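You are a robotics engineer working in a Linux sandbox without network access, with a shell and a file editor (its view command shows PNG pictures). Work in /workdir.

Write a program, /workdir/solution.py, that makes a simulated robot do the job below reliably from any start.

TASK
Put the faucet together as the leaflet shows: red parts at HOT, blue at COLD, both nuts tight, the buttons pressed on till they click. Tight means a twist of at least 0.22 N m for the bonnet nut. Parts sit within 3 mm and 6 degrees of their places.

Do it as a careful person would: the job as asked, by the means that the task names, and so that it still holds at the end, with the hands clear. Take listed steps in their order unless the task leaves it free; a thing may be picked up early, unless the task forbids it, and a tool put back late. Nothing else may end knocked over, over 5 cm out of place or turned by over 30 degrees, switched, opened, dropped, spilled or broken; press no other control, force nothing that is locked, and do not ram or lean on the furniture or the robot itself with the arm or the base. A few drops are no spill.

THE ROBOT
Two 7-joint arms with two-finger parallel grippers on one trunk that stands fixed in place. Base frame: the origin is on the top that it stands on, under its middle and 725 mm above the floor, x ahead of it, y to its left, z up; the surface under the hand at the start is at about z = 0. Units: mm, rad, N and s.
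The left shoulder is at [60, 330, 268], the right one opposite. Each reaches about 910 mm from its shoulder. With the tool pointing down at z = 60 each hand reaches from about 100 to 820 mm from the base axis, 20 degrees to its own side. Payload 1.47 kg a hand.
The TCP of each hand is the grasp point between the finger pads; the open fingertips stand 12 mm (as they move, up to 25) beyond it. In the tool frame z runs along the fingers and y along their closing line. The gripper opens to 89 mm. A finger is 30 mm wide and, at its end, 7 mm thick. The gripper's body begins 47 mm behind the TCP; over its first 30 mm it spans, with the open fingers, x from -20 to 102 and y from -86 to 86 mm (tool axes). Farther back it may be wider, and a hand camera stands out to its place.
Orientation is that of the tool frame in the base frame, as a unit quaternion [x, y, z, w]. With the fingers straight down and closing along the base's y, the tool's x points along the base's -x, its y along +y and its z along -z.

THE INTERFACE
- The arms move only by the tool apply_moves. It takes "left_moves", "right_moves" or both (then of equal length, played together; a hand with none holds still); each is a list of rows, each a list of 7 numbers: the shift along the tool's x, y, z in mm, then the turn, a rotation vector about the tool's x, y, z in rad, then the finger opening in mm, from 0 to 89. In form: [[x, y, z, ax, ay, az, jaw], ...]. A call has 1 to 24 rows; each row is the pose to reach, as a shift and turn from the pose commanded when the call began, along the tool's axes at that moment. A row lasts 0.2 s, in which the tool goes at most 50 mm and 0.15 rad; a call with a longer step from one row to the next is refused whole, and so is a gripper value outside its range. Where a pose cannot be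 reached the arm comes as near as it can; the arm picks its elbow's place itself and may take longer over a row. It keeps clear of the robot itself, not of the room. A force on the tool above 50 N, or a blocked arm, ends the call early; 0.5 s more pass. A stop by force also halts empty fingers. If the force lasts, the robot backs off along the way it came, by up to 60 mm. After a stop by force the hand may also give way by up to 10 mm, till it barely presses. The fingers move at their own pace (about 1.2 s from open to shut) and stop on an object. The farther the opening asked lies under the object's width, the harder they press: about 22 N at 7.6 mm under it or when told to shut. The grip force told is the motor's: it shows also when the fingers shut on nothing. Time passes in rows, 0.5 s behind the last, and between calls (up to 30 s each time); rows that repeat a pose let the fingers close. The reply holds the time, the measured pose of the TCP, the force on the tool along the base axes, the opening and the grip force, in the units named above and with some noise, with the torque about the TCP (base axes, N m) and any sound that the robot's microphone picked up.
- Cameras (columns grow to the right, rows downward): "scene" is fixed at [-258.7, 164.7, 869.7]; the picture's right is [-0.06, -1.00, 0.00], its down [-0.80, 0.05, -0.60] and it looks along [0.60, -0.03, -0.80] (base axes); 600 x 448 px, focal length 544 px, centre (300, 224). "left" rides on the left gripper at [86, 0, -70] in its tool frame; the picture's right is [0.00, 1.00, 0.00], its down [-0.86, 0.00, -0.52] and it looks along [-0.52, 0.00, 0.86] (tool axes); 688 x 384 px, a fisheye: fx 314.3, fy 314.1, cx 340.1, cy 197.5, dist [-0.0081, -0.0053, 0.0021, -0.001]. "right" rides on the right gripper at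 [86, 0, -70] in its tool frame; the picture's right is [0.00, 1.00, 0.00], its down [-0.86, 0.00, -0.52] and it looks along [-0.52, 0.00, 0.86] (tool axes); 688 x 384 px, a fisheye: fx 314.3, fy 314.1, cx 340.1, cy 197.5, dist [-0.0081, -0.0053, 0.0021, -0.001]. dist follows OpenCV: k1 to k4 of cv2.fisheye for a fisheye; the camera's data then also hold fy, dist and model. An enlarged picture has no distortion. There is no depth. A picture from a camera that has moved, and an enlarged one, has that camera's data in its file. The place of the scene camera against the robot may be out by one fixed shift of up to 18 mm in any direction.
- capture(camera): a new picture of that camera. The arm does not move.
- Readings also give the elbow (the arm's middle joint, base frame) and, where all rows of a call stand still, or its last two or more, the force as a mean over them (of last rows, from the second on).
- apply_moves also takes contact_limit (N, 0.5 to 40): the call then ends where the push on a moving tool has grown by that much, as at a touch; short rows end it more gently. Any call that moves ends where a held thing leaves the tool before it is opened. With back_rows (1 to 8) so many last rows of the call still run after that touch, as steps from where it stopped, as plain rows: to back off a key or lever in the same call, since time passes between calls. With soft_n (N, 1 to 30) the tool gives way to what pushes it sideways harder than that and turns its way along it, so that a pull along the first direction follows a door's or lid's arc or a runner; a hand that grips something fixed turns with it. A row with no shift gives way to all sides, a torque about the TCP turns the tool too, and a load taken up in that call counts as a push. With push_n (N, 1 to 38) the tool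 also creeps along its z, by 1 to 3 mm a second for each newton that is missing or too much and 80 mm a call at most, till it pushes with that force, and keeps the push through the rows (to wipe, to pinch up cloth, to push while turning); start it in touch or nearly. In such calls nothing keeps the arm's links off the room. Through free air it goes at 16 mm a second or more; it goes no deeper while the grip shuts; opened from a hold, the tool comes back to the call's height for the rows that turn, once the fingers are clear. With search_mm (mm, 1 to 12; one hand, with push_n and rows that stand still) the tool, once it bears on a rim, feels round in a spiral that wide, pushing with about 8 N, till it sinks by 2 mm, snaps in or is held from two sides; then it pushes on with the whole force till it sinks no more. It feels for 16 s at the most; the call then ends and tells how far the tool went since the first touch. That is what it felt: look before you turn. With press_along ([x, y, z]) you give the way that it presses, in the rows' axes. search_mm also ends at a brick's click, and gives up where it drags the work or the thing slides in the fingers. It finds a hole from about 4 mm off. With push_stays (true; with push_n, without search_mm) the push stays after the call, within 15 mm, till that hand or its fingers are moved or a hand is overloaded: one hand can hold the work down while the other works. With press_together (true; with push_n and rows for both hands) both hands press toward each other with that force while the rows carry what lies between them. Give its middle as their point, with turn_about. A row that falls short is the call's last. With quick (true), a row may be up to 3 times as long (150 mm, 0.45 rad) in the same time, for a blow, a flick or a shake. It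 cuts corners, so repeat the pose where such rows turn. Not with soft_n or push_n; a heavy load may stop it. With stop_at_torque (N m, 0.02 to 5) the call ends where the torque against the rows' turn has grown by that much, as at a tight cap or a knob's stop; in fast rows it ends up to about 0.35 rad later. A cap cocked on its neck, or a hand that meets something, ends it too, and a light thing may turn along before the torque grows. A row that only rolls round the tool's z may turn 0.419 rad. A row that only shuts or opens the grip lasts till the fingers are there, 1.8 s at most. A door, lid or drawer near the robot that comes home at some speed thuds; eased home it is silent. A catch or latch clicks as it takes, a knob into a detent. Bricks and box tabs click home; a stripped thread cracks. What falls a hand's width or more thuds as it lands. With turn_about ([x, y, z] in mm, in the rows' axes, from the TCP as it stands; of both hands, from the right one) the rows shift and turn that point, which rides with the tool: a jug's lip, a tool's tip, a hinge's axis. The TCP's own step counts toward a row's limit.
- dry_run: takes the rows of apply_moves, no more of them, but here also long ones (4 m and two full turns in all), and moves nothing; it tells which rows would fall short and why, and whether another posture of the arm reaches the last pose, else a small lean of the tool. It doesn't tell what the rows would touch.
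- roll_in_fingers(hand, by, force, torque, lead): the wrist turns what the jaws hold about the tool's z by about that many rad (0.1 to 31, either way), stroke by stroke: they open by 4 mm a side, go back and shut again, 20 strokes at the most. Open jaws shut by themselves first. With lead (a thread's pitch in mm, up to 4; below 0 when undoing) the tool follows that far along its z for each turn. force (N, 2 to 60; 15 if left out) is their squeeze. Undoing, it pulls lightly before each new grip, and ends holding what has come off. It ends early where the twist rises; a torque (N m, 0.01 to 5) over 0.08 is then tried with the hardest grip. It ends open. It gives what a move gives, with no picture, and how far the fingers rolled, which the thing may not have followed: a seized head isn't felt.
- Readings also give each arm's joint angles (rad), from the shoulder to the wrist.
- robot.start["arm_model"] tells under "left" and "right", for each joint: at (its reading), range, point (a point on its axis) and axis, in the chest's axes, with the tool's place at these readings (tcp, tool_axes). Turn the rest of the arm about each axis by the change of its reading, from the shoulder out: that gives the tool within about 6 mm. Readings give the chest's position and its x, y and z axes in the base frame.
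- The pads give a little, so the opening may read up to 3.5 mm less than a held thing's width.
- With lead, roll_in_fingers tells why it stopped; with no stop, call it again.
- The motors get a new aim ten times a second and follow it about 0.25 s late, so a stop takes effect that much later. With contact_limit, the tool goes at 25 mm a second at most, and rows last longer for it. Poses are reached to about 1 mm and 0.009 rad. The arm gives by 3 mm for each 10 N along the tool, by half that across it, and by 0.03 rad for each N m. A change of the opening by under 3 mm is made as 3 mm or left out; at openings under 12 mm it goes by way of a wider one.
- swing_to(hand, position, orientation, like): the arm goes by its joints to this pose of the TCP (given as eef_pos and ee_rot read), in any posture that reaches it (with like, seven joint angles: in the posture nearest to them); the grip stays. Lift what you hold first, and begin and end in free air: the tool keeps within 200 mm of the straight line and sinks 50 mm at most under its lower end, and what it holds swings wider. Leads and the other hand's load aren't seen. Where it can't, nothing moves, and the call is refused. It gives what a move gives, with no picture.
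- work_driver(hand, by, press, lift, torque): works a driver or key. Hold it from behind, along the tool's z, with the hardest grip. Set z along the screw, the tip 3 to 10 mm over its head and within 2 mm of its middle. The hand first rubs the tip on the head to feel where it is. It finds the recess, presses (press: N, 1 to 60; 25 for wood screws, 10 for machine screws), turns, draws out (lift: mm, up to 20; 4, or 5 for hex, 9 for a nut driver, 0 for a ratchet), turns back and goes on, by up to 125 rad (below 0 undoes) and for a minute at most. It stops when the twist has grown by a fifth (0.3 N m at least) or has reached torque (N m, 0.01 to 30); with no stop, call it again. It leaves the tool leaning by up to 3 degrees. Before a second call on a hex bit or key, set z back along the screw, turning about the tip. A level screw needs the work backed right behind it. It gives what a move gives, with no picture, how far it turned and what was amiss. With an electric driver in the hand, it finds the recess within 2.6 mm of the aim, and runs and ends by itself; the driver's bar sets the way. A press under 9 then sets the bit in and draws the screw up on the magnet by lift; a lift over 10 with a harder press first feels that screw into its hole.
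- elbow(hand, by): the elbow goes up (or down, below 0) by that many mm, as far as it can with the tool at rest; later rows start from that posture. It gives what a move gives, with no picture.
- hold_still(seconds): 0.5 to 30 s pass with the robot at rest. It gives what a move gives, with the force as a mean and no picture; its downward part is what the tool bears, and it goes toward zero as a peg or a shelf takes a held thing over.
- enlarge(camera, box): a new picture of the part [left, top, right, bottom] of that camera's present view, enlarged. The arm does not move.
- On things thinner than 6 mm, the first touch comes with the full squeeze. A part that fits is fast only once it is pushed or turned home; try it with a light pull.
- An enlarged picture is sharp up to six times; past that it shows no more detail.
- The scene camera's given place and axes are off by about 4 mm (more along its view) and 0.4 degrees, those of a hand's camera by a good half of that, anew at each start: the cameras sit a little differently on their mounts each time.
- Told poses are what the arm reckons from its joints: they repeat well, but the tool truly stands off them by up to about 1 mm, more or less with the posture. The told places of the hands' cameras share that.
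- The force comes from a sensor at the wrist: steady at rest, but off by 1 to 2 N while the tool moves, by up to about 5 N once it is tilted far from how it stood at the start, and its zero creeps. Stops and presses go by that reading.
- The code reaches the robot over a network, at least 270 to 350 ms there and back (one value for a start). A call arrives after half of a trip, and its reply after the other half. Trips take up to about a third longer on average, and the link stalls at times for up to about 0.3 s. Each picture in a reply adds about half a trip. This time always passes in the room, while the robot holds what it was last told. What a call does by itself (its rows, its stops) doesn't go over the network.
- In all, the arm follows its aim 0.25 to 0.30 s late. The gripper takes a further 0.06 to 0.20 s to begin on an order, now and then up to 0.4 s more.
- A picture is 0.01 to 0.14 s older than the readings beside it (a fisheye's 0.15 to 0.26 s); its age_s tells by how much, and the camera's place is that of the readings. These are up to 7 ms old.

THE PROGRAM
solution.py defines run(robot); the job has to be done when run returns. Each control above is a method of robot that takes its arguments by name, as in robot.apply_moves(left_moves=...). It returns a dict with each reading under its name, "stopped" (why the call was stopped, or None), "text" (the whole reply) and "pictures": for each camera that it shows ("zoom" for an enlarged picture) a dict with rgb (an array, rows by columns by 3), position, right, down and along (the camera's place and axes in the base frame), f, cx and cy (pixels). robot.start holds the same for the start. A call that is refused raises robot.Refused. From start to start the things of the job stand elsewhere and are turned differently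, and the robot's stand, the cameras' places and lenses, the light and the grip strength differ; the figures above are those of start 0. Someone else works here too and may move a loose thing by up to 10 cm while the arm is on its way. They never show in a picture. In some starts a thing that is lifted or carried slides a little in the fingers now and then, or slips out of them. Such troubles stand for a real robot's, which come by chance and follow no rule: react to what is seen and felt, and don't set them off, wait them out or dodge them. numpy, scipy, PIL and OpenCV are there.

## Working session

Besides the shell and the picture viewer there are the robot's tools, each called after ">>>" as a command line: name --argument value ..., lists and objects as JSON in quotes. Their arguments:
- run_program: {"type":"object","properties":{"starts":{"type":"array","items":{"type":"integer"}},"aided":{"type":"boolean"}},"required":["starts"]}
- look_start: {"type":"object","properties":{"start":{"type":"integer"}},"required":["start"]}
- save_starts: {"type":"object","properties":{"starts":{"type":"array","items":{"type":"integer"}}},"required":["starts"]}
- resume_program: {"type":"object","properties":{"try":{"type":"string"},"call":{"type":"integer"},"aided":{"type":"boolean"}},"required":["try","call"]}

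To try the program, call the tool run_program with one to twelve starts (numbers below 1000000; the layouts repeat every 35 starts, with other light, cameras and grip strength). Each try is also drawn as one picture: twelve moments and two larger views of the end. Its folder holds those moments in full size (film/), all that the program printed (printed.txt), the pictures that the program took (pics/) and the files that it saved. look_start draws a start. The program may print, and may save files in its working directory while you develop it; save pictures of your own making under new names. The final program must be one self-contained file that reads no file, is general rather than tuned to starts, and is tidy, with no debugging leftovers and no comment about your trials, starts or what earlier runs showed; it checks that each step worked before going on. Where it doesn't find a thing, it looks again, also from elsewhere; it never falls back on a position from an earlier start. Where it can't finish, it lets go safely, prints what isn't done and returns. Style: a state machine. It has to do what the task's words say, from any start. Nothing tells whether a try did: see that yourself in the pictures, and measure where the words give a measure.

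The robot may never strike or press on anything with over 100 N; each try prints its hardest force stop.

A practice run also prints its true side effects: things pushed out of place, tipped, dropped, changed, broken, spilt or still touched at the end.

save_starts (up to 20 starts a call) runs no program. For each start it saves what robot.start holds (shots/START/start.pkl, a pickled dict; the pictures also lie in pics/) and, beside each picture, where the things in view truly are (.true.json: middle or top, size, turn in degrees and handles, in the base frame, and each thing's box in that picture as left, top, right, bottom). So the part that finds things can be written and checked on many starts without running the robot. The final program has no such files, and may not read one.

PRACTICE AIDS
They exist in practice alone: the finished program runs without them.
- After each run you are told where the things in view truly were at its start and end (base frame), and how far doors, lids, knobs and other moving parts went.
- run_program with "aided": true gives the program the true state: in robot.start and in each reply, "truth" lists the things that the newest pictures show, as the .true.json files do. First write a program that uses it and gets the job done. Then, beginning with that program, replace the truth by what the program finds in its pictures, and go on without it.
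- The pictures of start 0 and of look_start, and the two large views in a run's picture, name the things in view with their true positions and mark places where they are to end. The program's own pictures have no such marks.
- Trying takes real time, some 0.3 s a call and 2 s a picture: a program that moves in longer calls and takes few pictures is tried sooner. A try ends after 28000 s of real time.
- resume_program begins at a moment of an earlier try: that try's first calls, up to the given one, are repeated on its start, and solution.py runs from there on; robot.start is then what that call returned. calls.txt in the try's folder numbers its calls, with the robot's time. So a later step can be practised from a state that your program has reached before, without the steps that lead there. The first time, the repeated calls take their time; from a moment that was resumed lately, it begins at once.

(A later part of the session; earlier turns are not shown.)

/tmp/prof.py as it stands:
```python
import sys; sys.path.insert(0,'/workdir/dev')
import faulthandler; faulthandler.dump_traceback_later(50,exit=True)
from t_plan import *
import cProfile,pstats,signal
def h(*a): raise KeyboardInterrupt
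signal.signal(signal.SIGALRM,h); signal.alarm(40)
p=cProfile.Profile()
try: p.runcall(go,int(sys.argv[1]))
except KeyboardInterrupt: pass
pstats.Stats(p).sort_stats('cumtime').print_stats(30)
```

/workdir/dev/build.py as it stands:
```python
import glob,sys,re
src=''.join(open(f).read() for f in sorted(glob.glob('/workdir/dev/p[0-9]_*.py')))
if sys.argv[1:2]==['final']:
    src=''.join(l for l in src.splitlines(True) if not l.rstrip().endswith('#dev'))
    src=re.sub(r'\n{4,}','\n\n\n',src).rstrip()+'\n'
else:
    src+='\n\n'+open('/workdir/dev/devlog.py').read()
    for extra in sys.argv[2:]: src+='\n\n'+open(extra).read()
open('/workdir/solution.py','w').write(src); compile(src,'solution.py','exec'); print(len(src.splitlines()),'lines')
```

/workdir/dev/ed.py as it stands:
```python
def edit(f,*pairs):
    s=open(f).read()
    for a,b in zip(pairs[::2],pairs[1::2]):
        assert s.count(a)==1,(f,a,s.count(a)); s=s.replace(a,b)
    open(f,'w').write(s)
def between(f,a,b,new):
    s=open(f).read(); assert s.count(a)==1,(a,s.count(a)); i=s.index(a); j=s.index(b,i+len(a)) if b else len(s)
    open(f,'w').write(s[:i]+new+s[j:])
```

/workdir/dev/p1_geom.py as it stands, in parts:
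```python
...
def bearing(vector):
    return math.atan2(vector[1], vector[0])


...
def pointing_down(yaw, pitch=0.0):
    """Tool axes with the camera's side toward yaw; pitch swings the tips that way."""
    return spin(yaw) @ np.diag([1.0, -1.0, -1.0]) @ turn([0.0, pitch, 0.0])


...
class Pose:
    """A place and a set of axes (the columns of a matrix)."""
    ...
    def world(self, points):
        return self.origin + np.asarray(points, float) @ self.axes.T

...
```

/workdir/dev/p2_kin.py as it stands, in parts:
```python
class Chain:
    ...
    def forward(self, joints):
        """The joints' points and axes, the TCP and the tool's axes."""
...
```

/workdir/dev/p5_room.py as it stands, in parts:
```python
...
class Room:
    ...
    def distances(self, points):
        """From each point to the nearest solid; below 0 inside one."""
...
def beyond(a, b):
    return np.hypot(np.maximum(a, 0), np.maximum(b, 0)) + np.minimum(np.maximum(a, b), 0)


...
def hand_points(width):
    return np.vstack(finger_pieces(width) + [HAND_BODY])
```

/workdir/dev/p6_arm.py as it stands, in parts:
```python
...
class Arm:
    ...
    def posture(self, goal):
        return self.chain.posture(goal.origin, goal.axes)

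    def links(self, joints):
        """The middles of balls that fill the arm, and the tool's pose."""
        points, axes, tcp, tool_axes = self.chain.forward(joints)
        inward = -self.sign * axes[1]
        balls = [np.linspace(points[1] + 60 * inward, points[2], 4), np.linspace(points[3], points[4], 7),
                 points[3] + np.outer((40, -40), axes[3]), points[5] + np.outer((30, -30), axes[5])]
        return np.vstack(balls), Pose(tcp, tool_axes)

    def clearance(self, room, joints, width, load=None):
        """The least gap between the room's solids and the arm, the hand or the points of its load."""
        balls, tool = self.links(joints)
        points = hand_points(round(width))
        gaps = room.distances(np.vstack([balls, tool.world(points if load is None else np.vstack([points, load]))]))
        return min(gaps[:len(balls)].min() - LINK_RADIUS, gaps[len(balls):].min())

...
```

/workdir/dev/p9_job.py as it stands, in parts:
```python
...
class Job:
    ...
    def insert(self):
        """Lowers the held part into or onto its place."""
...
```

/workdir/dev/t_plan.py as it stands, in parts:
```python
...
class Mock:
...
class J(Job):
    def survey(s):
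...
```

```bash
cd /workdir/dev; export OMP_NUM_THREADS=1; cat > /tmp/d.py <<'E'
import sys; sys.path.insert(0,'/workdir/dev')
from t_plan import *
r=Mock(1); j=J(r); j.k=1; j.out=[]; r.job=j; j.survey()
room=j.mover.room()
for arm in j.arms:
    F=j.bench.faucet; out=bearing(F.origin-arm.chain.shoulder)
    tool=Pose(F.world([0,0,230]),pointing_down(out+arm.sign*math.radians(45)))
    q=arm.posture(tool); balls,t=arm.links(q)
    print(np.column_stack([balls,room.distances(balls)-58]))
    print(arm.chain.shoulder, arm.chain.forward(q)[0])
E
timeout 80 python3 -u /tmp/d.py; grep -n "def links" -A12 old/p6_arm.py;  grep -n "def clearance" -A12 old/p6_arm.py
```

```text
[[ 20.26 285.32 268.1   10.1 ]
 [ 21.2  311.29 364.35 106.35]
 [ 22.15 337.27 460.6  202.6 ]
 [ 23.09 363.24 556.85 298.85]
 [ 61.69 328.72 565.83 292.95]
 [103.95 291.04 550.98 280.71]
 [146.2  253.36 536.14 275.94]
 [188.45 215.69 521.3  278.95]
 [230.7  178.01 506.46 289.55]
 [272.95 140.33 491.61 307.1 ]
 [315.21 102.65 476.77 294.77]
 [ 88.32 358.57 565.83 307.83]
 [ 35.07 298.87 565.83 254.6 ]
 [335.17 125.04 476.77 295.04]
 [295.24  80.26 476.77 295.66]]
[ 60.2 330.1 268.1] [[ 60.2  330.1  268.1 ]
 [ 60.2  330.1  268.1 ]
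 [ 23.09 363.24 556.85]
 [ 61.69 328.72 565.83]
 [315.21 102.65 476.77]
 [315.21 102.65 476.77]
 [371.93  52.01 379.8 ]]
[[  13.71 -291.96  268.1    10.1 ]
 [  33.98 -298.75  365.48  107.48]
 [  54.25 -305.54  462.86  204.86]
 [  74.52 -312.33  560.24  271.54]
 [ 107.65 -271.77  556.23  268.42]
 [ 143.69 -227.61  542.99  257.63]
 [ 179.73 -183.44  529.75  255.34]
 [ 215.77 -139.28  516.5   261.73]
 [ 251.81  -95.12  503.26  276.32]
 [ 287.85  -50.95  490.02  298.18]
 [ 323.89   -6.79  476.78  308.65]
 [  76.67 -246.48  556.23  230.06]
 [ 138.64 -297.07  556.23  237.98]
 [ 300.65   12.18  476.78  303.83]
 [ 347.13  -25.76  476.78  288.31]]
[  60.2 -329.9  268.1] [[  60.2  -329.9   268.1 ]
 [  60.2  -329.9   268.1 ]
 [  74.52 -312.33  560.24]
 [ 107.65 -271.77  556.23]
 [ 323.89   -6.79  476.78]
 [ 323.89   -6.79  476.78]
 [ 372.01   52.04  379.8 ]]grep: old/p6_arm.py: No such file or directory
grep: old/p6_arm.py: No such file or directory
```

```bash
cd /workdir/dev; export OMP_NUM_THREADS=1; python3 - <<'E'
from ed import *
edit('p6_arm.py','''        balls, tool = self.links(joints)
        points = hand_points(round(width))
        gaps = room.distances(np.vstack([balls, tool.world(points if load is None else np.vstack([points, load]))]))
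''','''        (_, *balls), tool = self.links(joints)
        points = hand_points(round(width))
        gaps = room.distances(np.vstack([balls, tool.world(points if load is None else np.vstack([points, load]))]))
''','"""The middles of balls that fill the arm, and the tool\'s pose."""','"""The middles of balls that fill the arm from the shoulder on, and the tool\'s pose."""')
edit('p5_room.py','return np.hypot(np.maximum(a, 0), np.maximum(b, 0)) + np.minimum(np.maximum(a, b), 0)','return np.sqrt(np.maximum(a, 0) ** 2 + np.maximum(b, 0) ** 2) + np.minimum(np.maximum(a, b), 0)')
E
timeout 80 python3 -u /tmp/prof.py 1 2>&1 | cut -c1-170 | head -32
```

```text
The faucet is put together.
1 Rc(3) Rc(44) Rn(24) Rn(16) Rh(8) Rh(2) Rb(2) Rb(25) Lr(25) sim 445 swings 37 cpu 9 
         3268265 function calls (3266902 primitive calls) in 8.536 seconds

   Ordered by: cumulative time
   List reduced from 864 to 30 due to restriction <30>

   ncalls  tottime  percall  cumtime  percall filename:lineno(function)
        1    0.000    0.000    8.536    8.536 /workdir/dev/t_plan.py:53(go)
        1    0.001    0.001    3.331    3.331 /workdir/dev/t_plan.py:25(survey)
        3    0.000    0.000    2.749    0.916 /workdir/dev/p3_survey.py:77(find_placing)
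        6    0.054    0.009    2.749    0.458 /workdir/dev/p3_survey.py:54(best_placing)
      564    2.652    0.005    2.652    0.005 {filter2D}
       10    0.004    0.000    2.387    0.239 /workdir/dev/p9_job.py:126(choose)
       12    0.029    0.002    2.379    0.198 /workdir/dev/p8_plan.py:267(best_grasp)
     2974    0.009    0.000    2.174    0.001 /workdir/dev/p8_plan.py:13(fits)
       26    0.003    0.000    2.077    0.080 /workdir/dev/p8_plan.py:130(travel)
     2328    0.216    0.000    1.875    0.001 /workdir/dev/p2_kin.py:24(posture)
     2242    0.003    0.000    1.841    0.001 /workdir/dev/p6_arm.py:100(posture)
        1    0.000    0.000    1.731    1.731 /workdir/dev/p3_survey.py:119(find_block)
       30    0.001    0.000    1.570    0.052 /workdir/dev/p8_plan.py:92(swing_along)
     4873    0.907    0.000    1.530    0.000 /workdir/dev/p5_room.py:30(distances)
     2028    0.005    0.000    1.490    0.001 /workdir/dev/p8_plan.py:221(approach)
        9    0.002    0.000    1.409    0.157 /workdir/dev/p8_plan.py:322(hemmed_in)
    12454    0.685    0.000    1.249    0.000 /workdir/dev/p2_kin.py:14(forward)
        9    0.000    0.000    1.115    0.124 /workdir/dev/t_plan.py:51(pick)
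        9    0.001    0.000    1.114    0.124 /workdir/dev/p9_job.py:144(pick)
        1    0.000    0.000    0.912    0.912 /workdir/dev/p3_survey.py:92(find_faucet)
       30    0.001    0.000    0.907    0.030 /workdir/dev/p8_plan.py:38(__init__)
     1755    0.016    0.000    0.878    0.001 /workdir/dev/p6_arm.py:111(clearance)
        9    0.001    0.000    0.835    0.093 /workdir/dev/p9_job.py:197(insert)
       18    0.001    0.000    0.799    0.044 /workdir/dev/p9_job.py:383(line_up)
```

```bash
cd /workdir/dev; export OMP_NUM_THREADS=1; (timeout 400 python3 -u t_plan.py 0 1 2 3 4 5 6 7 8 9 > /tmp/p1.txt 2>&1 &) ; DEVLOG=/tmp/dl2.txt timeout 400 python3 -u t_plan.py 10 11 12 13 14 15 16 17 18 19 > /tmp/p2.txt 2>&1; sleep 15; grep -v 'put together' /tmp/p1.txt /tmp/p2.txt -h | cut -c1-200
```

```text
0 Rc(25) Lc p-15 s0(17) Lc(92) Ln(44) Ln(16) Rh p-15 s7(10) Rh(45) Rh p30 s0(10) Rh(39) Lb(64) Rb p-30 s0(49) Rb(19) Lr(25) sim 560 swings 57 cpu 10 
1 Rc(3) Rc(44) Rn(24) Rn(16) Rh(8) Rh(2) Rb(2) Rb(25) Lr(25) sim 445 swings 37 cpu 8 
2 Rb p8 s0(7) Rc(24) Rc(36) Rn(69) Rn(35) Rh(86) Rh(21) Rb(61) Rb(21) Rr(25) sim 474 swings 42 cpu 8 
3 Rc(10) Lc(40) Rn(24) Rn(88) Rh(34) Rh p-15 s0(17) Rh(62) Rb(13) Rb(102) Rr(25) sim 474 swings 42 cpu 6 
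4 Rc(24) Rc(46) Rn(102) Rn(95) Rh(33) Rh p-15 s0(24) Rh(53) Rb(41) Rb(40) Rr(25) sim 464 swings 41 cpu 11 
5 Rc(6) Lc(25) Rn(71) Rn(25) Rh(28) Rh(8) Rb(38) Rb(95) Rr(25) sim 458 swings 39 cpu 6 
6 Lc(5) Lc(30) Rn(27) Ln(2) Rh(25) Rh(26) Rb(9) Rb(105) Rr(25) sim 460 swings 40 cpu 7 
7 Rc(30) Rc(38) Rn(5) Ln(5) Lh(51) Rh(55) Lb(83) Lb(19) Lr(25) sim 463 swings 39 cpu 8 
8 Rn p-15 s7(4) Lc(78) Lc(54) Ln(21) Rn(64) Rh(23) Lh(55) Lb(21) Lb(96) Lr(25) sim 481 swings 45 cpu 11 
9 Lc(43) Lc(30) Ln(5) Rn p-30 s7(11) Rn(38) Rh(17) Rh(9) Rb(11) Rb(26) Lr(25) sim 477 swings 45 cpu 6 
10 Lc(35) Lc(5) Rn(31) Rn(41) Rh(29) Rh(7) Rb(27) Rb(82) Rr(25) sim 448 swings 40 cpu 7 
11 Lc(83) Lc(20) Ln(31) Ln(29) Lh(13) Lh p8 s0(11) Lh(61) Lb(23) Lb(71) Lr(25) sim 465 swings 40 cpu 7 
12 Rc(35) Lc(5) Rn(70) Rn(82) Rh(24) Rh p30 s0(56) Rh(67) Rb(34) Lb(51) Lr(25) sim 471 swings 45 cpu 13 
13 Lc(26) Lc(20) Ln(21) Rn(23) Rh(14) Rh(4) Rb(11) Rb(32) Lr(25) sim 459 swings 40 cpu 6 
14 Rc(31) Rc(39) Rn(40) Rn(52) Rh(93) Rh p8 s0(22) Rh(91) Rb(19) Rb(71) Rr(25) sim 462 swings 39 cpu 6 
15 Lc(22) Lc(94) Ln(26) Rn(38) Rh(27) Rh(55) Rb(24) Lb(95) Lr(25) sim 451 swings 41 cpu 7 
16 Rb p0 s7(5) Rc(44) Rc(7) Rn(44) Rn(81) Rh(103) Rh p-30 s7(13) Rh(63) Rb(86) Rb(79) Rr(25) sim 492 swings 44 cpu 8 
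17 Rc(45) Rc(26) Rn(9) Rn(36) Rh(35) Rh(44) Rb(26) Rb(68) Lr(25) sim 454 swings 41 cpu 7 
18 Lc(30) Lc(21) Ln(14) Ln(5) Lh(60) Rh(32) Rb(15) Rb(31) Lr(25) sim 469 swings 42 cpu 11 
19 Lc(34) Lc(17) Ln(18) Ln p-30 s0(18) Ln(70) Lh(37) Lh p0 s-7(6) Lh(40) Lb(46) Lb(36) Lr(25) sim 495 swings 45 cpu 7 
```

```bash
cd /workdir/dev; python3 build.py dev
```

```text
1995 lines
```

>>> run_program --starts '[0,2,17]' --aided true

```text
start 0: the program ran to its end; ended at 742 s after 309 calls; force stops 0; side effects: none; picture: runs/012_start0/film.png
truly, at the start (base frame, mm): red cartridge middle [526.0, 109.0, 34.0], turned 118.0 degrees; cross handle middle [291.0, 161.0, 12.0], turned 167.0 degrees; blue cartridge middle [418.0, 335.0, 12.0], turned -148.0 degrees; cross handle middle [34.0, -120.0, 12.0], turned -73.0 degrees; pop-up rod middle [547.0, 250.0, 45.0], turned -124.0 degrees; bonnet nut middle [105.0, 95.0, 7.0], turned 137.0 degrees; red index button middle [163.0, -163.0, 6.0], turned 124.0 degrees; bonnet nut middle [166.0, -85.0, 7.0], turned -114.0 degrees; blue index button middle [181.0, -272.0, 6.0], turned 154.0 degrees; leaflet middle [588.0, -91.0, 133.0], turned -149.0 degrees; drilled block middle [523.0, 267.0, 20.0], turned -124.0 degrees
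truly, at the end (base frame, mm): red cartridge middle [411.0, 86.0, 91.0], turned -135.0 degrees; cross handle middle [411.0, 85.0, 108.0], turned 45.0 degrees; blue cartridge middle [339.0, 13.0, 91.0], turned -134.0 degrees; cross handle middle [339.0, 13.0, 108.0], turned -45.0 degrees; pop-up rod middle [387.0, 37.0, 96.0], turned -123.0 degrees; bonnet nut middle [339.0, 13.0, 79.0], turned 58.0 degrees; red index button middle [411.0, 86.0, 126.0], turned -134.0 degrees; bonnet nut middle [411.0, 85.0, 79.0], turned -12.0 degrees; blue index button middle [339.0, 13.0, 126.0], turned -139.0 degrees; chrome polish bottle middle [247.0, -530.0, 85.0], turned -135.0 degrees
Setback: the nut lies otherwise than it seemed.
The faucet is put together.

start 2: the program ran to its end; ended at 644 s after 244 calls; force stops 0; side effects: none; picture: runs/012_start2/film.png
truly, at the start (base frame, mm): red cartridge middle [368.0, 37.0, 34.0], turned -150.0 degrees; cross handle middle [264.0, -186.0, 12.0], turned -5.0 degrees; blue cartridge middle [435.0, -324.0, 34.0], turned 158.0 degrees; cross handle middle [655.0, -348.0, 12.0], turned 134.0 degrees; pop-up rod middle [209.0, -52.0, 45.0], turned -59.0 degrees; bonnet nut middle [537.0, -295.0, 7.0], turned 118.0 degrees; red index button middle [531.0, -94.0, 6.0], turned 139.0 degrees; bonnet nut middle [484.0, -417.0, 7.0], turned -62.0 degrees; blue index button middle [614.0, -193.0, 6.0], turned 59.0 degrees; leaflet middle [591.0, 76.0, 133.0], turned -56.0 degrees; drilled block middle [184.0, -67.0, 20.0], turned -59.0 degrees
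truly, at the end (base frame, mm): red cartridge middle [410.0, -84.0, 91.0], turned 135.0 degrees; cross handle middle [482.0, -156.0, 108.0], turned -135.0 degrees; blue cartridge middle [481.0, -156.0, 91.0], turned 135.0 degrees; cross handle middle [410.0, -84.0, 108.0], turned 135.0 degrees; pop-up rod middle [458.0, -109.0, 96.0], turned -104.0 degrees; bonnet nut middle [482.0, -156.0, 79.0], turned 55.0 degrees; red index button middle [410.0, -84.0, 126.0], turned -44.0 degrees; bonnet nut middle [409.0, -84.0, 79.0], turned -108.0 degrees; blue index button middle [481.0, -156.0, 126.0], turned -47.0 degrees; faucet grease jar middle [304.0, 445.0, 20.0], turned -45.0 degrees
The faucet is put together.

start 17: the program ran to its end; ended at 608 s after 243 calls; force stops 0; side effects: none; picture: runs/012_start17/film.png
truly, at the start (base frame, mm): red cartridge middle [476.0, -16.0, 34.0], turned -134.0 degrees; cross handle middle [177.0, 75.0, 12.0], turned 26.0 degrees; blue cartridge middle [536.0, 70.0, 34.0], turned 174.0 degrees; cross handle middle [326.0, -94.0, 12.0], turned -81.0 degrees; pop-up rod middle [673.0, 185.0, 45.0], turned -151.0 degrees; bonnet nut middle [338.0, 248.0, 7.0], turned 59.0 degrees; red index button middle [391.0, -47.0, 6.0], turned 15.0 degrees; bonnet nut middle [193.0, 233.0, 7.0], turned 11.0 degrees; blue index button middle [268.0, -180.0, 6.0], turned 12.0 degrees; leaflet middle [600.0, -127.0, 133.0], turned -139.0 degrees; drilled block middle [658.0, 212.0, 20.0], turned -151.0 degrees; chrome polish bottle middle [318.0, -460.0, 85.0], turned -135.0 degrees
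truly, at the end (base frame, mm): red cartridge middle [481.0, 156.0, 91.0], turned -135.0 degrees; cross handle middle [481.0, 157.0, 108.0], turned 45.0 degrees; blue cartridge middle [410.0, 84.0, 91.0], turned -134.0 degrees; cross handle middle [410.0, 84.0, 108.0], turned -44.0 degrees; pop-up rod middle [457.0, 108.0, 96.0], turned -151.0 degrees; bonnet nut middle [482.0, 156.0, 79.0], turned 12.0 degrees; red index button middle [481.0, 156.0, 126.0], turned 46.0 degrees; bonnet nut middle [409.0, 84.0, 79.0], turned -34.0 degrees; blue index button middle [410.0, 84.0, 126.0], turned -140.0 degrees; chrome polish bottle middle [318.0, -460.0, 85.0], turned -135.0 degrees; leaflet middle [600.0, -127.0, 133.0], turned -139.0 degrees
The faucet is put together.
```

View /workdir/runs/012_start0/film.png

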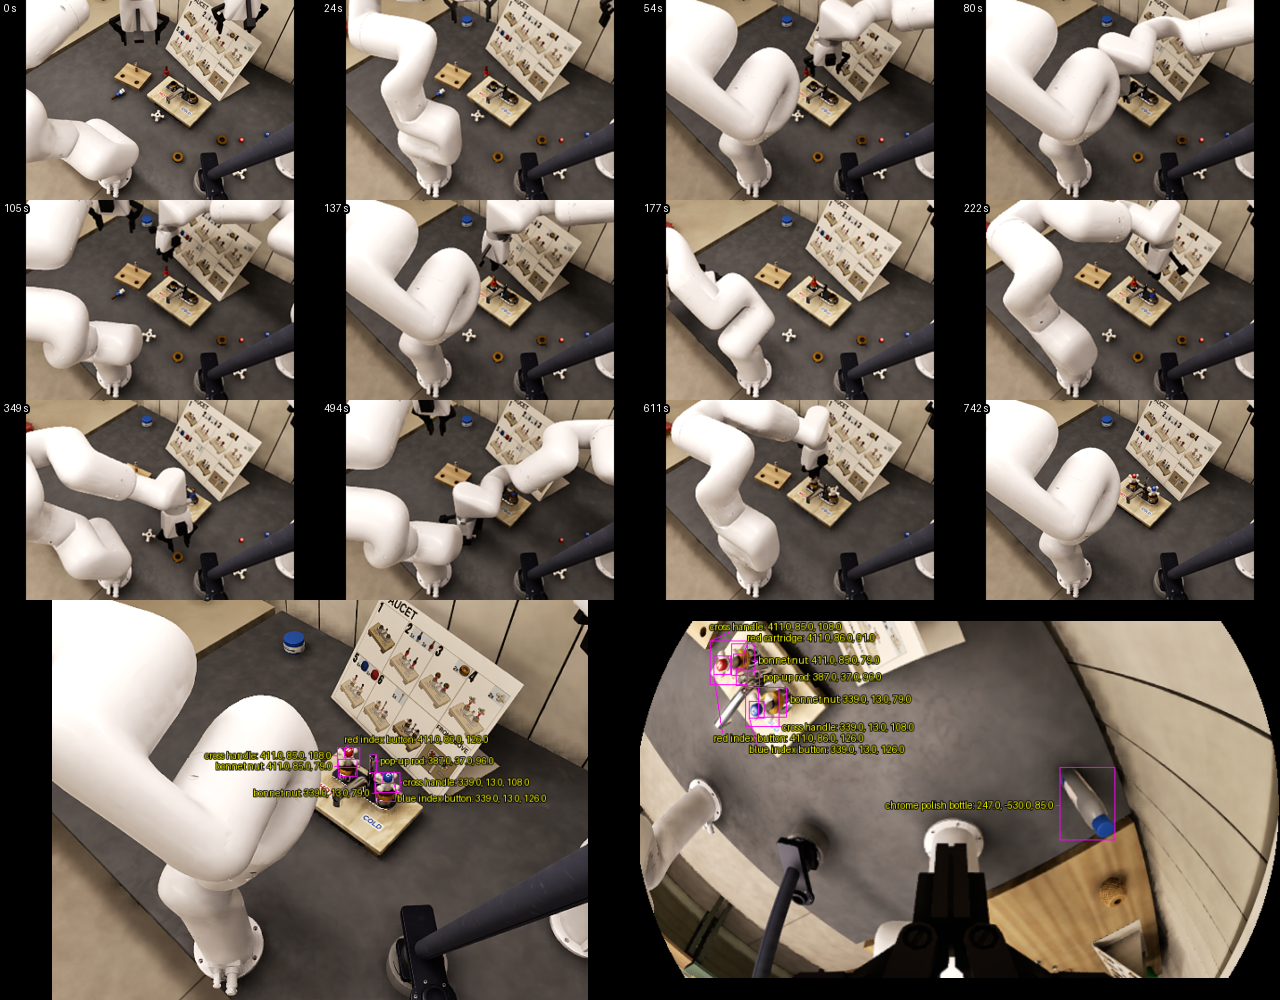

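```bash
cd /workdir/runs/012_start0; grep -v '   ->' log.txt | grep -v ' move \| swing \| zoom \|bore\|STATE' | cut -c1-260 | head -120
```

```text
   3.7 survey [376.  44.   0.] 136.00 -1 [520. 260.   0.] [596. -96.   0.]
   3.7 locate red cartridge [[ 170.6 -160.1    0. ] tilt 0 yaw 154.1 sup 0.13 fill -0.38 alone 1.00]
   3.7 locate red button [[ 165.7 -167.7    0. ] tilt 0 yaw 0.0 sup 1.00 fill 0.87 alone 1.00]
   3.7 letter red 0.85 34.00
   3.7 found red button [ 165.67 -167.74    6.  ] 0 198
   3.7 locate red cartridge [[528.  105.5   0. ] tilt 0 yaw 130.7 sup 0.89 fill 0.58 alone 1.00]
   3.7 locate red button [[523.8 105.9   9.5] tilt 90 yaw -22.1 sup 0.44 fill 0.90 alone -0.04]
   3.7 found red cartridge [527.99 105.54  34.5 ] 0 724
   3.7 locate blue cartridge [[ 183.5 -288.8   10.3] tilt 81 yaw 168.8 sup 0.10 fill -0.32 alone 1.00]
   3.7 locate blue button [[ 184. -277.    0.] tilt 0 yaw 0.0 sup 0.97 fill 0.88 alone 1.00]
   3.7 letter blue 0.84 68.00
   3.7 found blue button [ 183.99 -276.99    6.  ] 0 266
   3.7 locate blue cartridge [[ 256.7 -543.7   19.2] tilt 102 yaw -54.1 sup 0.23 fill 0.12 alone 0.23]
   3.7 locate blue button [[ 248.7 -544.5    0. ] tilt 0 yaw 0.0 sup 0.29 fill 0.46 alone 0.63]
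   3.7 locate blue cartridge [[438.4 303.   19.2] tilt 102 yaw -145.6 sup 0.87 fill 0.64 alone 1.00]
   3.7 locate blue button [[422.8 327.2   9.5] tilt 90 yaw 122.4 sup 0.86 fill 0.85 alone 0.65]
   3.7 found blue cartridge [419.41 330.85  12.  ] 102 290
   3.7 locate nut [[-107.2 -442.5   14.3] tilt 180 yaw 180.0 sup 0.05 fill 0.23 alone 0.42]
   3.7 locate nut [[107.8  90.4  14.3] tilt 180 yaw 180.0 sup 0.55 fill 0.34 alone 1.00]
   3.7 found nut [107.78  90.45   7.15] 180 1056
   3.7 locate nut [[168.4 -89.5  -0. ] tilt 0 yaw 0.0 sup 0.76 fill 0.88 alone 1.00]
   3.7 found nut [168.37 -89.53   7.15] 0 1211
   3.7 locate handle [[  -7.2 -343.2    0. ] tilt 0 yaw 51.8 sup 0.15 fill 0.85 alone -0.31]
   3.7 locate nut [[ -63.2 -367.4   14.3] tilt 180 yaw 180.0 sup 0.01 fill -0.91 alone 1.00]
   3.7 locate handle [[  37.6 -124.6    0. ] tilt 0 yaw 17.2 sup 0.94 fill 0.67 alone 1.00]
   3.7 locate nut [[  35.1 -136.7   14.3] tilt 180 yaw 180.0 sup 0.17 fill -0.91 alone 1.00]
   3.7 found handle [  37.55 -124.64   12.  ] 0 1134
   3.7 locate handle [[ 233.5 -618.4    0. ] tilt 0 yaw 36.5 sup 0.20 fill 0.86 alone -0.07]
   3.7 locate nut [[ 205.7 -627.9   14.3] tilt 180 yaw 180.0 sup 0.16 fill -0.91 alone 1.00]
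   3.7 locate handle [[293.4 157.5   0. ] tilt 0 yaw 77.1 sup 0.98 fill 0.73 alone 1.00]
   3.7 locate nut [[276.7 150.1  14.3] tilt 180 yaw 180.0 sup 0.14 fill -0.91 alone 1.00]
   3.7 found handle [293.45 157.5   12.  ] 0 1207
   3.7 locate blue cartridge [[ 226.3 -714.4   10. ] tilt 81 yaw 88.3 sup 0.09 fill 0.46 alone -0.78]
   3.7 locate blue button [[ 216.1 -690.     9.5] tilt 90 yaw -91.6 sup 0.13 fill 0.90 alone -0.48]
   3.7 stranger [ 230.01 -646.6    40.  ] 1973.27
   3.7 locate blue cartridge [[ 258.3 -527.3   19.2] tilt 102 yaw 43.8 sup 0.35 fill 0.10 alone 0.26]
   3.7 locate blue button [[ 251.6 -527.1    0. ] tilt 0 yaw 0.0 sup 0.29 fill -0.06 alone 0.82]
   3.7 locate nut [[476.  231.3  14.3] tilt 180 yaw 180.0 sup 0.16 fill -0.16 alone 0.63]
   3.7 locate handle [[ 236.5 -586.6   24. ] tilt 180 yaw -150.8 sup 0.20 fill 0.85 alone -0.29]
   3.7 locate nut [[ 210.2 -569.6   14.3] tilt 180 yaw 180.0 sup 0.19 fill -0.91 alone 1.00]
  41.9 calibrate [1.21 0.97 0.35] [-6.28 -0.42 -0.29] [375.79  48.42] 135.16 [-0.01  0.04  0.25  0.57 -0.15 -0.1  -0.19 -0.    0.07 -0.14  0.07  0.11  0.01 -0.03 -0.01 -0.11]
  60.8 calibrate [3.99 1.45 0.62] [-4.6   1.41 -0.53] [374.99  49.88] 135.28 [ 0.03 -0.09  0.02  0.03 -0.02  0.06 -0.08 -0.07  0.04 -0.03 -0.01  0.09  0.04  0.03 -0.02 -0.05]
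  60.8 grasp None
  60.8 grasp ('right', 'handle', array([285.81, 159.25,  25.38]), array([167.09,  -8.  ]), 7, 1.5)
  65.5 locate handle [[291.4 161.6   0. ] tilt 0 yaw 77.2 sup 1.00 fill 0.76 alone 1.00]
  81.3 TRUTH expected [281.4  163.45 199.98] yaw 77.2 [('cross handle', [281.0, 163.0, 199.0], 167.0, 0)]
  81.3 held steady [[280.8 164.1 187.7] tilt 0 yaw 77.5 sup 0.89 fill -0.10 alone 0.26] [0.72 0.49 0.15] slid [[294.9 147.4 196.2] tilt 11 yaw 77.4 sup 0.35 fill 0.60 alone 0.38] [-19.86 -12.69  -5.44] [-0.04 10.64 -0.15]
  96.0 grasp ('right', 'red cartridge', array([527.99, 105.54,  70.  ]), array([40.75,  0.  ]), 0, 18.4)
 104.9 locate red cartridge [[525.9 109.2   0. ] tilt 0 yaw 119.1 sup 0.98 fill 0.61 alone 1.00]
 122.0 TRUTH expected [410.42  85.63 222.2 ] yaw -134.8 [('red cartridge', [411.0, 85.0, 222.0], -134.0, 0)]
 122.0 held steady [[411.1  85.4 187.6] tilt 0 yaw -134.8 sup 0.91 fill 0.73 alone 0.59] [-0.73  0.27  0.06] slid [[412.7  83.9 182.6] tilt 3 yaw -134.8 sup 0.98 fill 0.78 alone 0.62] [-4.58  0.3   5.11] [ 0.    2.81 -0.  ]
 129.8 excess 0.23
 133.0 TRUTH expected [410.73  85.98  90.7 ] yaw -134.7 [('red cartridge', [410.0, 86.0, 91.0], -135.0, 0)]
 140.5 check red cartridge [[410.6  86.1  55.9] tilt 0 yaw -134.4 sup 0.99 fill 0.76 alone -0.07] [-0.11  0.12 -0.28] [ 0.   -0.    0.35] felt 0.00
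 142.1 grasp ('left', 'blue cartridge', array([403.87, 353.58,  30.03]), array([124.35, -15.  ]), 0, 63.8)
 151.6 locate blue cartridge [[437.7 306.   19.2] tilt 102 yaw -146.7 sup 0.88 fill 0.78 alone 1.00]
 161.9 TRUTH expected [413.42 341.57 199.5 ] yaw -146.6 [('blue cartridge', [413.0, 342.0, 199.0], -149.0, 103)]
 161.9 held steady [[432.1 313.5 206.7] tilt 102 yaw -146.6 sup 0.66 fill 0.24 alone 0.79] [0.02 0.14 0.  ] slid [[432.5 312.7 206.7] tilt 103 yaw -146.6 sup 0.69 fill 0.25 alone 0.79] [-0.83  0.05  0.65] [ 0.   -0.73  0.  ]
 184.0 grasp ('left', 'blue cartridge', array([419.96, 420.32,  70.03]), array([14.13,  0.  ]), 0, 92.6)
 189.4 locate blue cartridge [[421.  420.1   0. ] tilt 0 yaw 17.5 sup 0.98 fill 0.58 alone 1.00]
 202.6 TRUTH expected [339.93  12.15 222.3 ] yaw -134.7 [('blue cartridge', [339.0, 12.0, 222.0], -134.0, 0)]
 202.6 held steady [[341.   11.  187.7] tilt 0 yaw -134.7 sup 0.91 fill 0.66 alone 0.30] [ 0.05 -1.79  0.06] slid [[341.6  11.5 186. ] tilt 1 yaw -134.7 sup 0.95 fill 0.67 alone 0.29] [-1.13 -1.84  1.76] [-0.    0.65 -0.  ]
 210.3 excess 0.04
 213.4 TRUTH expected [339.97  12.4   90.7 ] yaw -134.8 [('blue cartridge', [339.0, 13.0, 91.0], -134.0, 0)]
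 220.8 check blue cartridge [[340.   12.3  56.4] tilt 0 yaw -133.8 sup 0.98 fill 0.62 alone -0.35] [ 0.08 -0.1   0.16] [ 0.   -0.    1.07] felt 0.20
 222.4 grasp ('left', 'nut', array([168.37, -89.53,  26.11]), array([-75.,   0.]), 0, 47.4)
 227.3 locate nut [[167.2 -86.4   0. ] tilt 0 yaw 0.0 sup 0.99 fill 0.85 alone 1.00]
 240.6 TRUTH expected [411.7   84.99 194.95] yaw 135.0 [('red cartridge', [410.0, 86.0, 91.0], -135.0, 0), ('bonnet nut', [410.0, 83.0, 195.0], 6.0, 0)]
 240.6 held steady [[410.8  82.5 187.9] tilt 0 yaw 135.0 sup 0.99 fill 0.84 alone 1.00] [-2.34  1.16 -0.08] slid [[410.7  82.3 187.8] tilt 1 yaw 135.0 sup 0.99 fill 0.84 alone 1.00] [-2.56  1.19  0.06] [-0.   -0.64  0.  ]
 249.4 excess 0.19
 329.9 turned 18.83 True 4.80
 331.4 TRUTH expected [411.61  84.44  79.15] yaw 135.2 [('red cartridge', [411.0, 86.0, 91.0], -135.0, 0), ('bonnet nut', [411.0, 85.0, 79.0], -12.0, 0)]
 339.0 check nut [[411.9  84.1  72.7] tilt 0 yaw 135.2 sup 0.90 fill 0.76 alone 0.78] [ 0.34 -0.34  0.72] [0. 0. 0.] felt 0.76
 340.9 grasp ('left', 'nut', array([110.8 ,  91.26,  29.79]), array([ 15., -20.]), 0, 34.8)
 348.6 locate nut [[105.4  93.6   0. ] tilt 0 yaw 0.0 sup 0.94 fill 0.88 alone 1.00]
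 348.6 SETBACK the nut lies otherwise than it seemed
 350.6 grasp ('left', 'nut', array([105.43,  93.62,  26.11]), array([-75.,   0.]), 0, 14.0)
 353.0 locate nut [[105.9  93.6   0. ] tilt 0 yaw 0.0 sup 0.98 fill 0.85 alone 1.00]
 366.7 TRUTH expected [339.96  12.31 194.95] yaw -44.7 [('blue cartridge', [339.0, 13.0, 91.0], -134.0, 0), ('bonnet nut', [340.0, 13.0, 195.0], 77.0, 0)]
 366.7 held steady [[341.2  11.7 187.8] tilt 0 yaw -44.7 sup 0.98 fill 0.84 alone 0.99] [-0.39 -1.32 -0.03] slid [[341.5  12.  187.5] tilt 1 yaw -44.7 sup 0.98 fill 0.84 alone 0.99] [-0.78 -1.36  0.27] [-0.   -0.81  0.  ]
 376.5 excess 0.03
 467.7 turned 18.82 True 4.90
 469.2 TRUTH expected [339.97  12.4   79.15] yaw -44.8 [('blue cartridge', [339.0, 13.0, 91.0], -134.0, 0), ('bonnet nut', [339.0, 13.0, 79.0], 58.0, 0)]
 476.7 check nut [[340.   12.1  72.7] tilt 0 yaw -44.8 sup 0.90 fill 0.44 alone 0.77] [ 0.08 -0.29  0.74] [0. 0. 0.] felt 0.76
 478.7 grasp ('right', 'handle', array([200.02, 199.9 ,  23.53]), array([75.63,  0.  ]), 0, 49.3)
 487.5 locate handle [[200.6 200.6   0. ] tilt 0 yaw 75.6 sup 1.00 fill 0.81 alone 1.00]
 499.9 TRUTH expected [411.09  85.89 199.8 ] yaw 45.3 [('red cartridge', [411.0, 86.0, 91.0], -135.0, 0), ('cross handle', [411.0, 85.0, 200.0], 45.0, 0), ('bonnet nut', [411.0, 85.0, 79.0], -12.0, 0)]
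 499.9 held steady [[411.8  86.1 187.7] tilt 0 yaw 45.3 sup 0.99 fill 0.75 alone 0.52] [0.66 0.38 0.11] slid [[411.4  85.7 187.2] tilt 0 yaw 45.3 sup 1.00 fill 0.75 alone 0.52] [0.12 0.38 0.57] [ 0.   -0.21  0.08]
 507.9 excess 0.28
 511.0 TRUTH expected [410.73  85.98 108.  ] yaw 45.3 [('red cartridge', [411.0, 86.0, 91.0], -135.0, 0), ('cross handle', [411.0, 85.0, 108.0], 45.0, 0), ('bonnet nut', [411.0, 85.0, 79.0], -12.0, 0)]
 518.7 check handle [[410.7  86.   95.8] tilt 0 yaw 45.4 sup 0.85 fill 0.85 alone 0.02] [-0.02  0.02 -0.16] [ 0.   -0.    0.11] felt -0.31
 520.3 grasp ('right', 'handle', array([  39.16, -124.14,   26.65]), array([ 17.16, -15.  ]), 0, 10.9)
 526.6 locate handle [[  34.8 -120.2    0. ] tilt 0 yaw 17.3 sup 0.99 fill 0.62 alone 1.00]
 537.1 TRUTH expected [  42.04 -118.55  199.8 ] yaw 17.3 [('cross handle', [42.0, -119.0, 199.0], -73.0, 0)]
 537.1 held steady [[  42.4 -118.5  187.5] tilt 0 yaw 18.2 sup 0.95 fill 0.01 alone 0.92] [0.4  0.05 0.16] slid [[  41.3 -118.8  186.9] tilt 0 yaw 18.2 sup 0.97 fill 0.01 alone 0.92] [-0.58  0.04  1.08] [-0.23  0.09 -0.87]
 549.9 grasp ('right', 'handle', array([200.35, 180.36,  23.52]), array([75.59,  0.  ]), 0, 34.3)
 551.6 locate handle [[200.4 179.7   0. ] tilt 0 yaw 74.9 sup 1.00 fill 0.81 alone 1.00]
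 564.7 TRUTH expected [339.65  14.34 199.5 ] yaw 45.5 [('blue cartridge', [339.0, 13.0, 91.0], -134.0, 0), ('cross handle', [339.0, 14.0, 199.0], -45.0, 0), ('bonnet nut', [339.0, 13.0, 79.0], 58.0, 0)]
 564.7 held steady [[340.1  14.7 187.4] tilt 0 yaw 45.3 sup 0.98 fill 0.66 alone 1.00] [0.57 0.09 0.14] slid [[339.7  14.2 186.8] tilt 0 yaw 45.4 sup 0.98 fill 0.67 alone 1.00] [-0.01  0.09  0.66] [ 0.   -0.04  0.14]
 572.5 excess 0.16
 576.3 TRUTH expected [339.24  13.79 108.  ] yaw 45.3 [('blue cartridge', [339.0, 13.0, 91.0], -134.0, 0), ('cross handle', [339.0, 13.0, 108.0], -45.0, 0), ('bonnet nut', [339.0, 13.0, 79.0], 58.0, 0)]
 584.1 check handle [[339.3  13.7  95.5] tilt 0 yaw 45.4 sup 0.86 fill 0.83 alone 0.05] [ 0.06 -0.05 -0.55] [ 0.   -0.    0.15] felt -0.11
 585.7 grasp ('left', 'red button', array([ 165.67, -167.74,   27.08]), array([-71.,   0.]), 0, 64.1)
 592.3 locate red button [[ 164.3 -164.     0. ] tilt 0 yaw 0.0 sup 1.00 fill 0.88 alone 1.00]
 592.3 letter red 0.83 34.00
 604.7 TRUTH expected [411.3   85.04 193.8 ] yaw 135.2 [('red cartridge', [411.0, 86.0, 91.0], -135.0, 0), ('cross handle', [411.0, 85.0, 108.0], 45.0, 0), ('red index button', [410.0, 84.0, 193.0], -135.0, 0), ('bonnet nut', [411.0, 85.0, 79.0], -12.0, 0)]
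 604.7 held steady [[411.   83.9 187.8] tilt 0 yaw 135.2 sup 1.00 fill 0.68 alone 1.00] [-0.81  0.88  0.03] slid [[406.9  81.8 183. ] tilt 1 yaw 135.2 sup 1.00 fill 0.78 alone 0.99] [-5.38  0.61  4.79] [-0.   -0.57  0.  ]
 604.7 letter red 0.78 134.00
 611.3 excess 0.36
 614.8 heard heard: snap
 618.2 TRUTH expected [411.61  84.44 126.  ] yaw 135.2 [('red cartridge', [411.0, 86.0, 91.0], -135.0, 0), ('cross handle', [411.0, 85.0, 108.0], 45.0, 0), ('red index button', [411.0, 86.0, 126.0], -134.0, 0), ('bonnet nut', [411.0, 85.0, 79.0], -12.0, 0)]
 625.7 check red button [[411.5  84.7 119.6] tilt 0 yaw 135.2 sup 0.96 fill 0.80 alone 0.99] [-0.12  0.22 -0.37] [0. 0. 0.] felt 0.20
 627.2 grasp ('right', 'blue button', array([ 188.63, -275.02,   31.22]), array([ 23., -30.]), 0, 51.0)
 636.0 locate blue button [[ 180.6 -272.6   -0. ] tilt 0 yaw 0.0 sup 1.00 fill 0.88 alone 1.00]
 636.0 letter blue 0.69 70.00
 646.0 TRUTH expected [ 196.42 -266.09  194.6 ] yaw 70.0 [('blue index button', [197.0, -266.0, 194.0], 153.0, 0)]
 646.0 held steady [[ 196.6 -266.2  188.5] tilt 0 yaw 70.0 sup 1.00 fill 0.59 alone 1.00] [0.19 0.18 0.03] slid [[ 195.9 -266.5  188.1] tilt 1 yaw 70.0 sup 1.00 fill 0.61 alone 1.00] [-0.37  0.19  0.74] [0.   0.79 0.  ]
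 646.0 letter blue 0.57 56.00
 662.9 grasp ('right', 'blue button', array([200.87, 179.53,  27.12]), array([77.68,  0.  ]), 0, 46.0)
 666.5 locate blue button [[201.3 179.8   0. ] tilt 0 yaw 0.0 sup 1.00 fill 0.90 alone 1.00]
```

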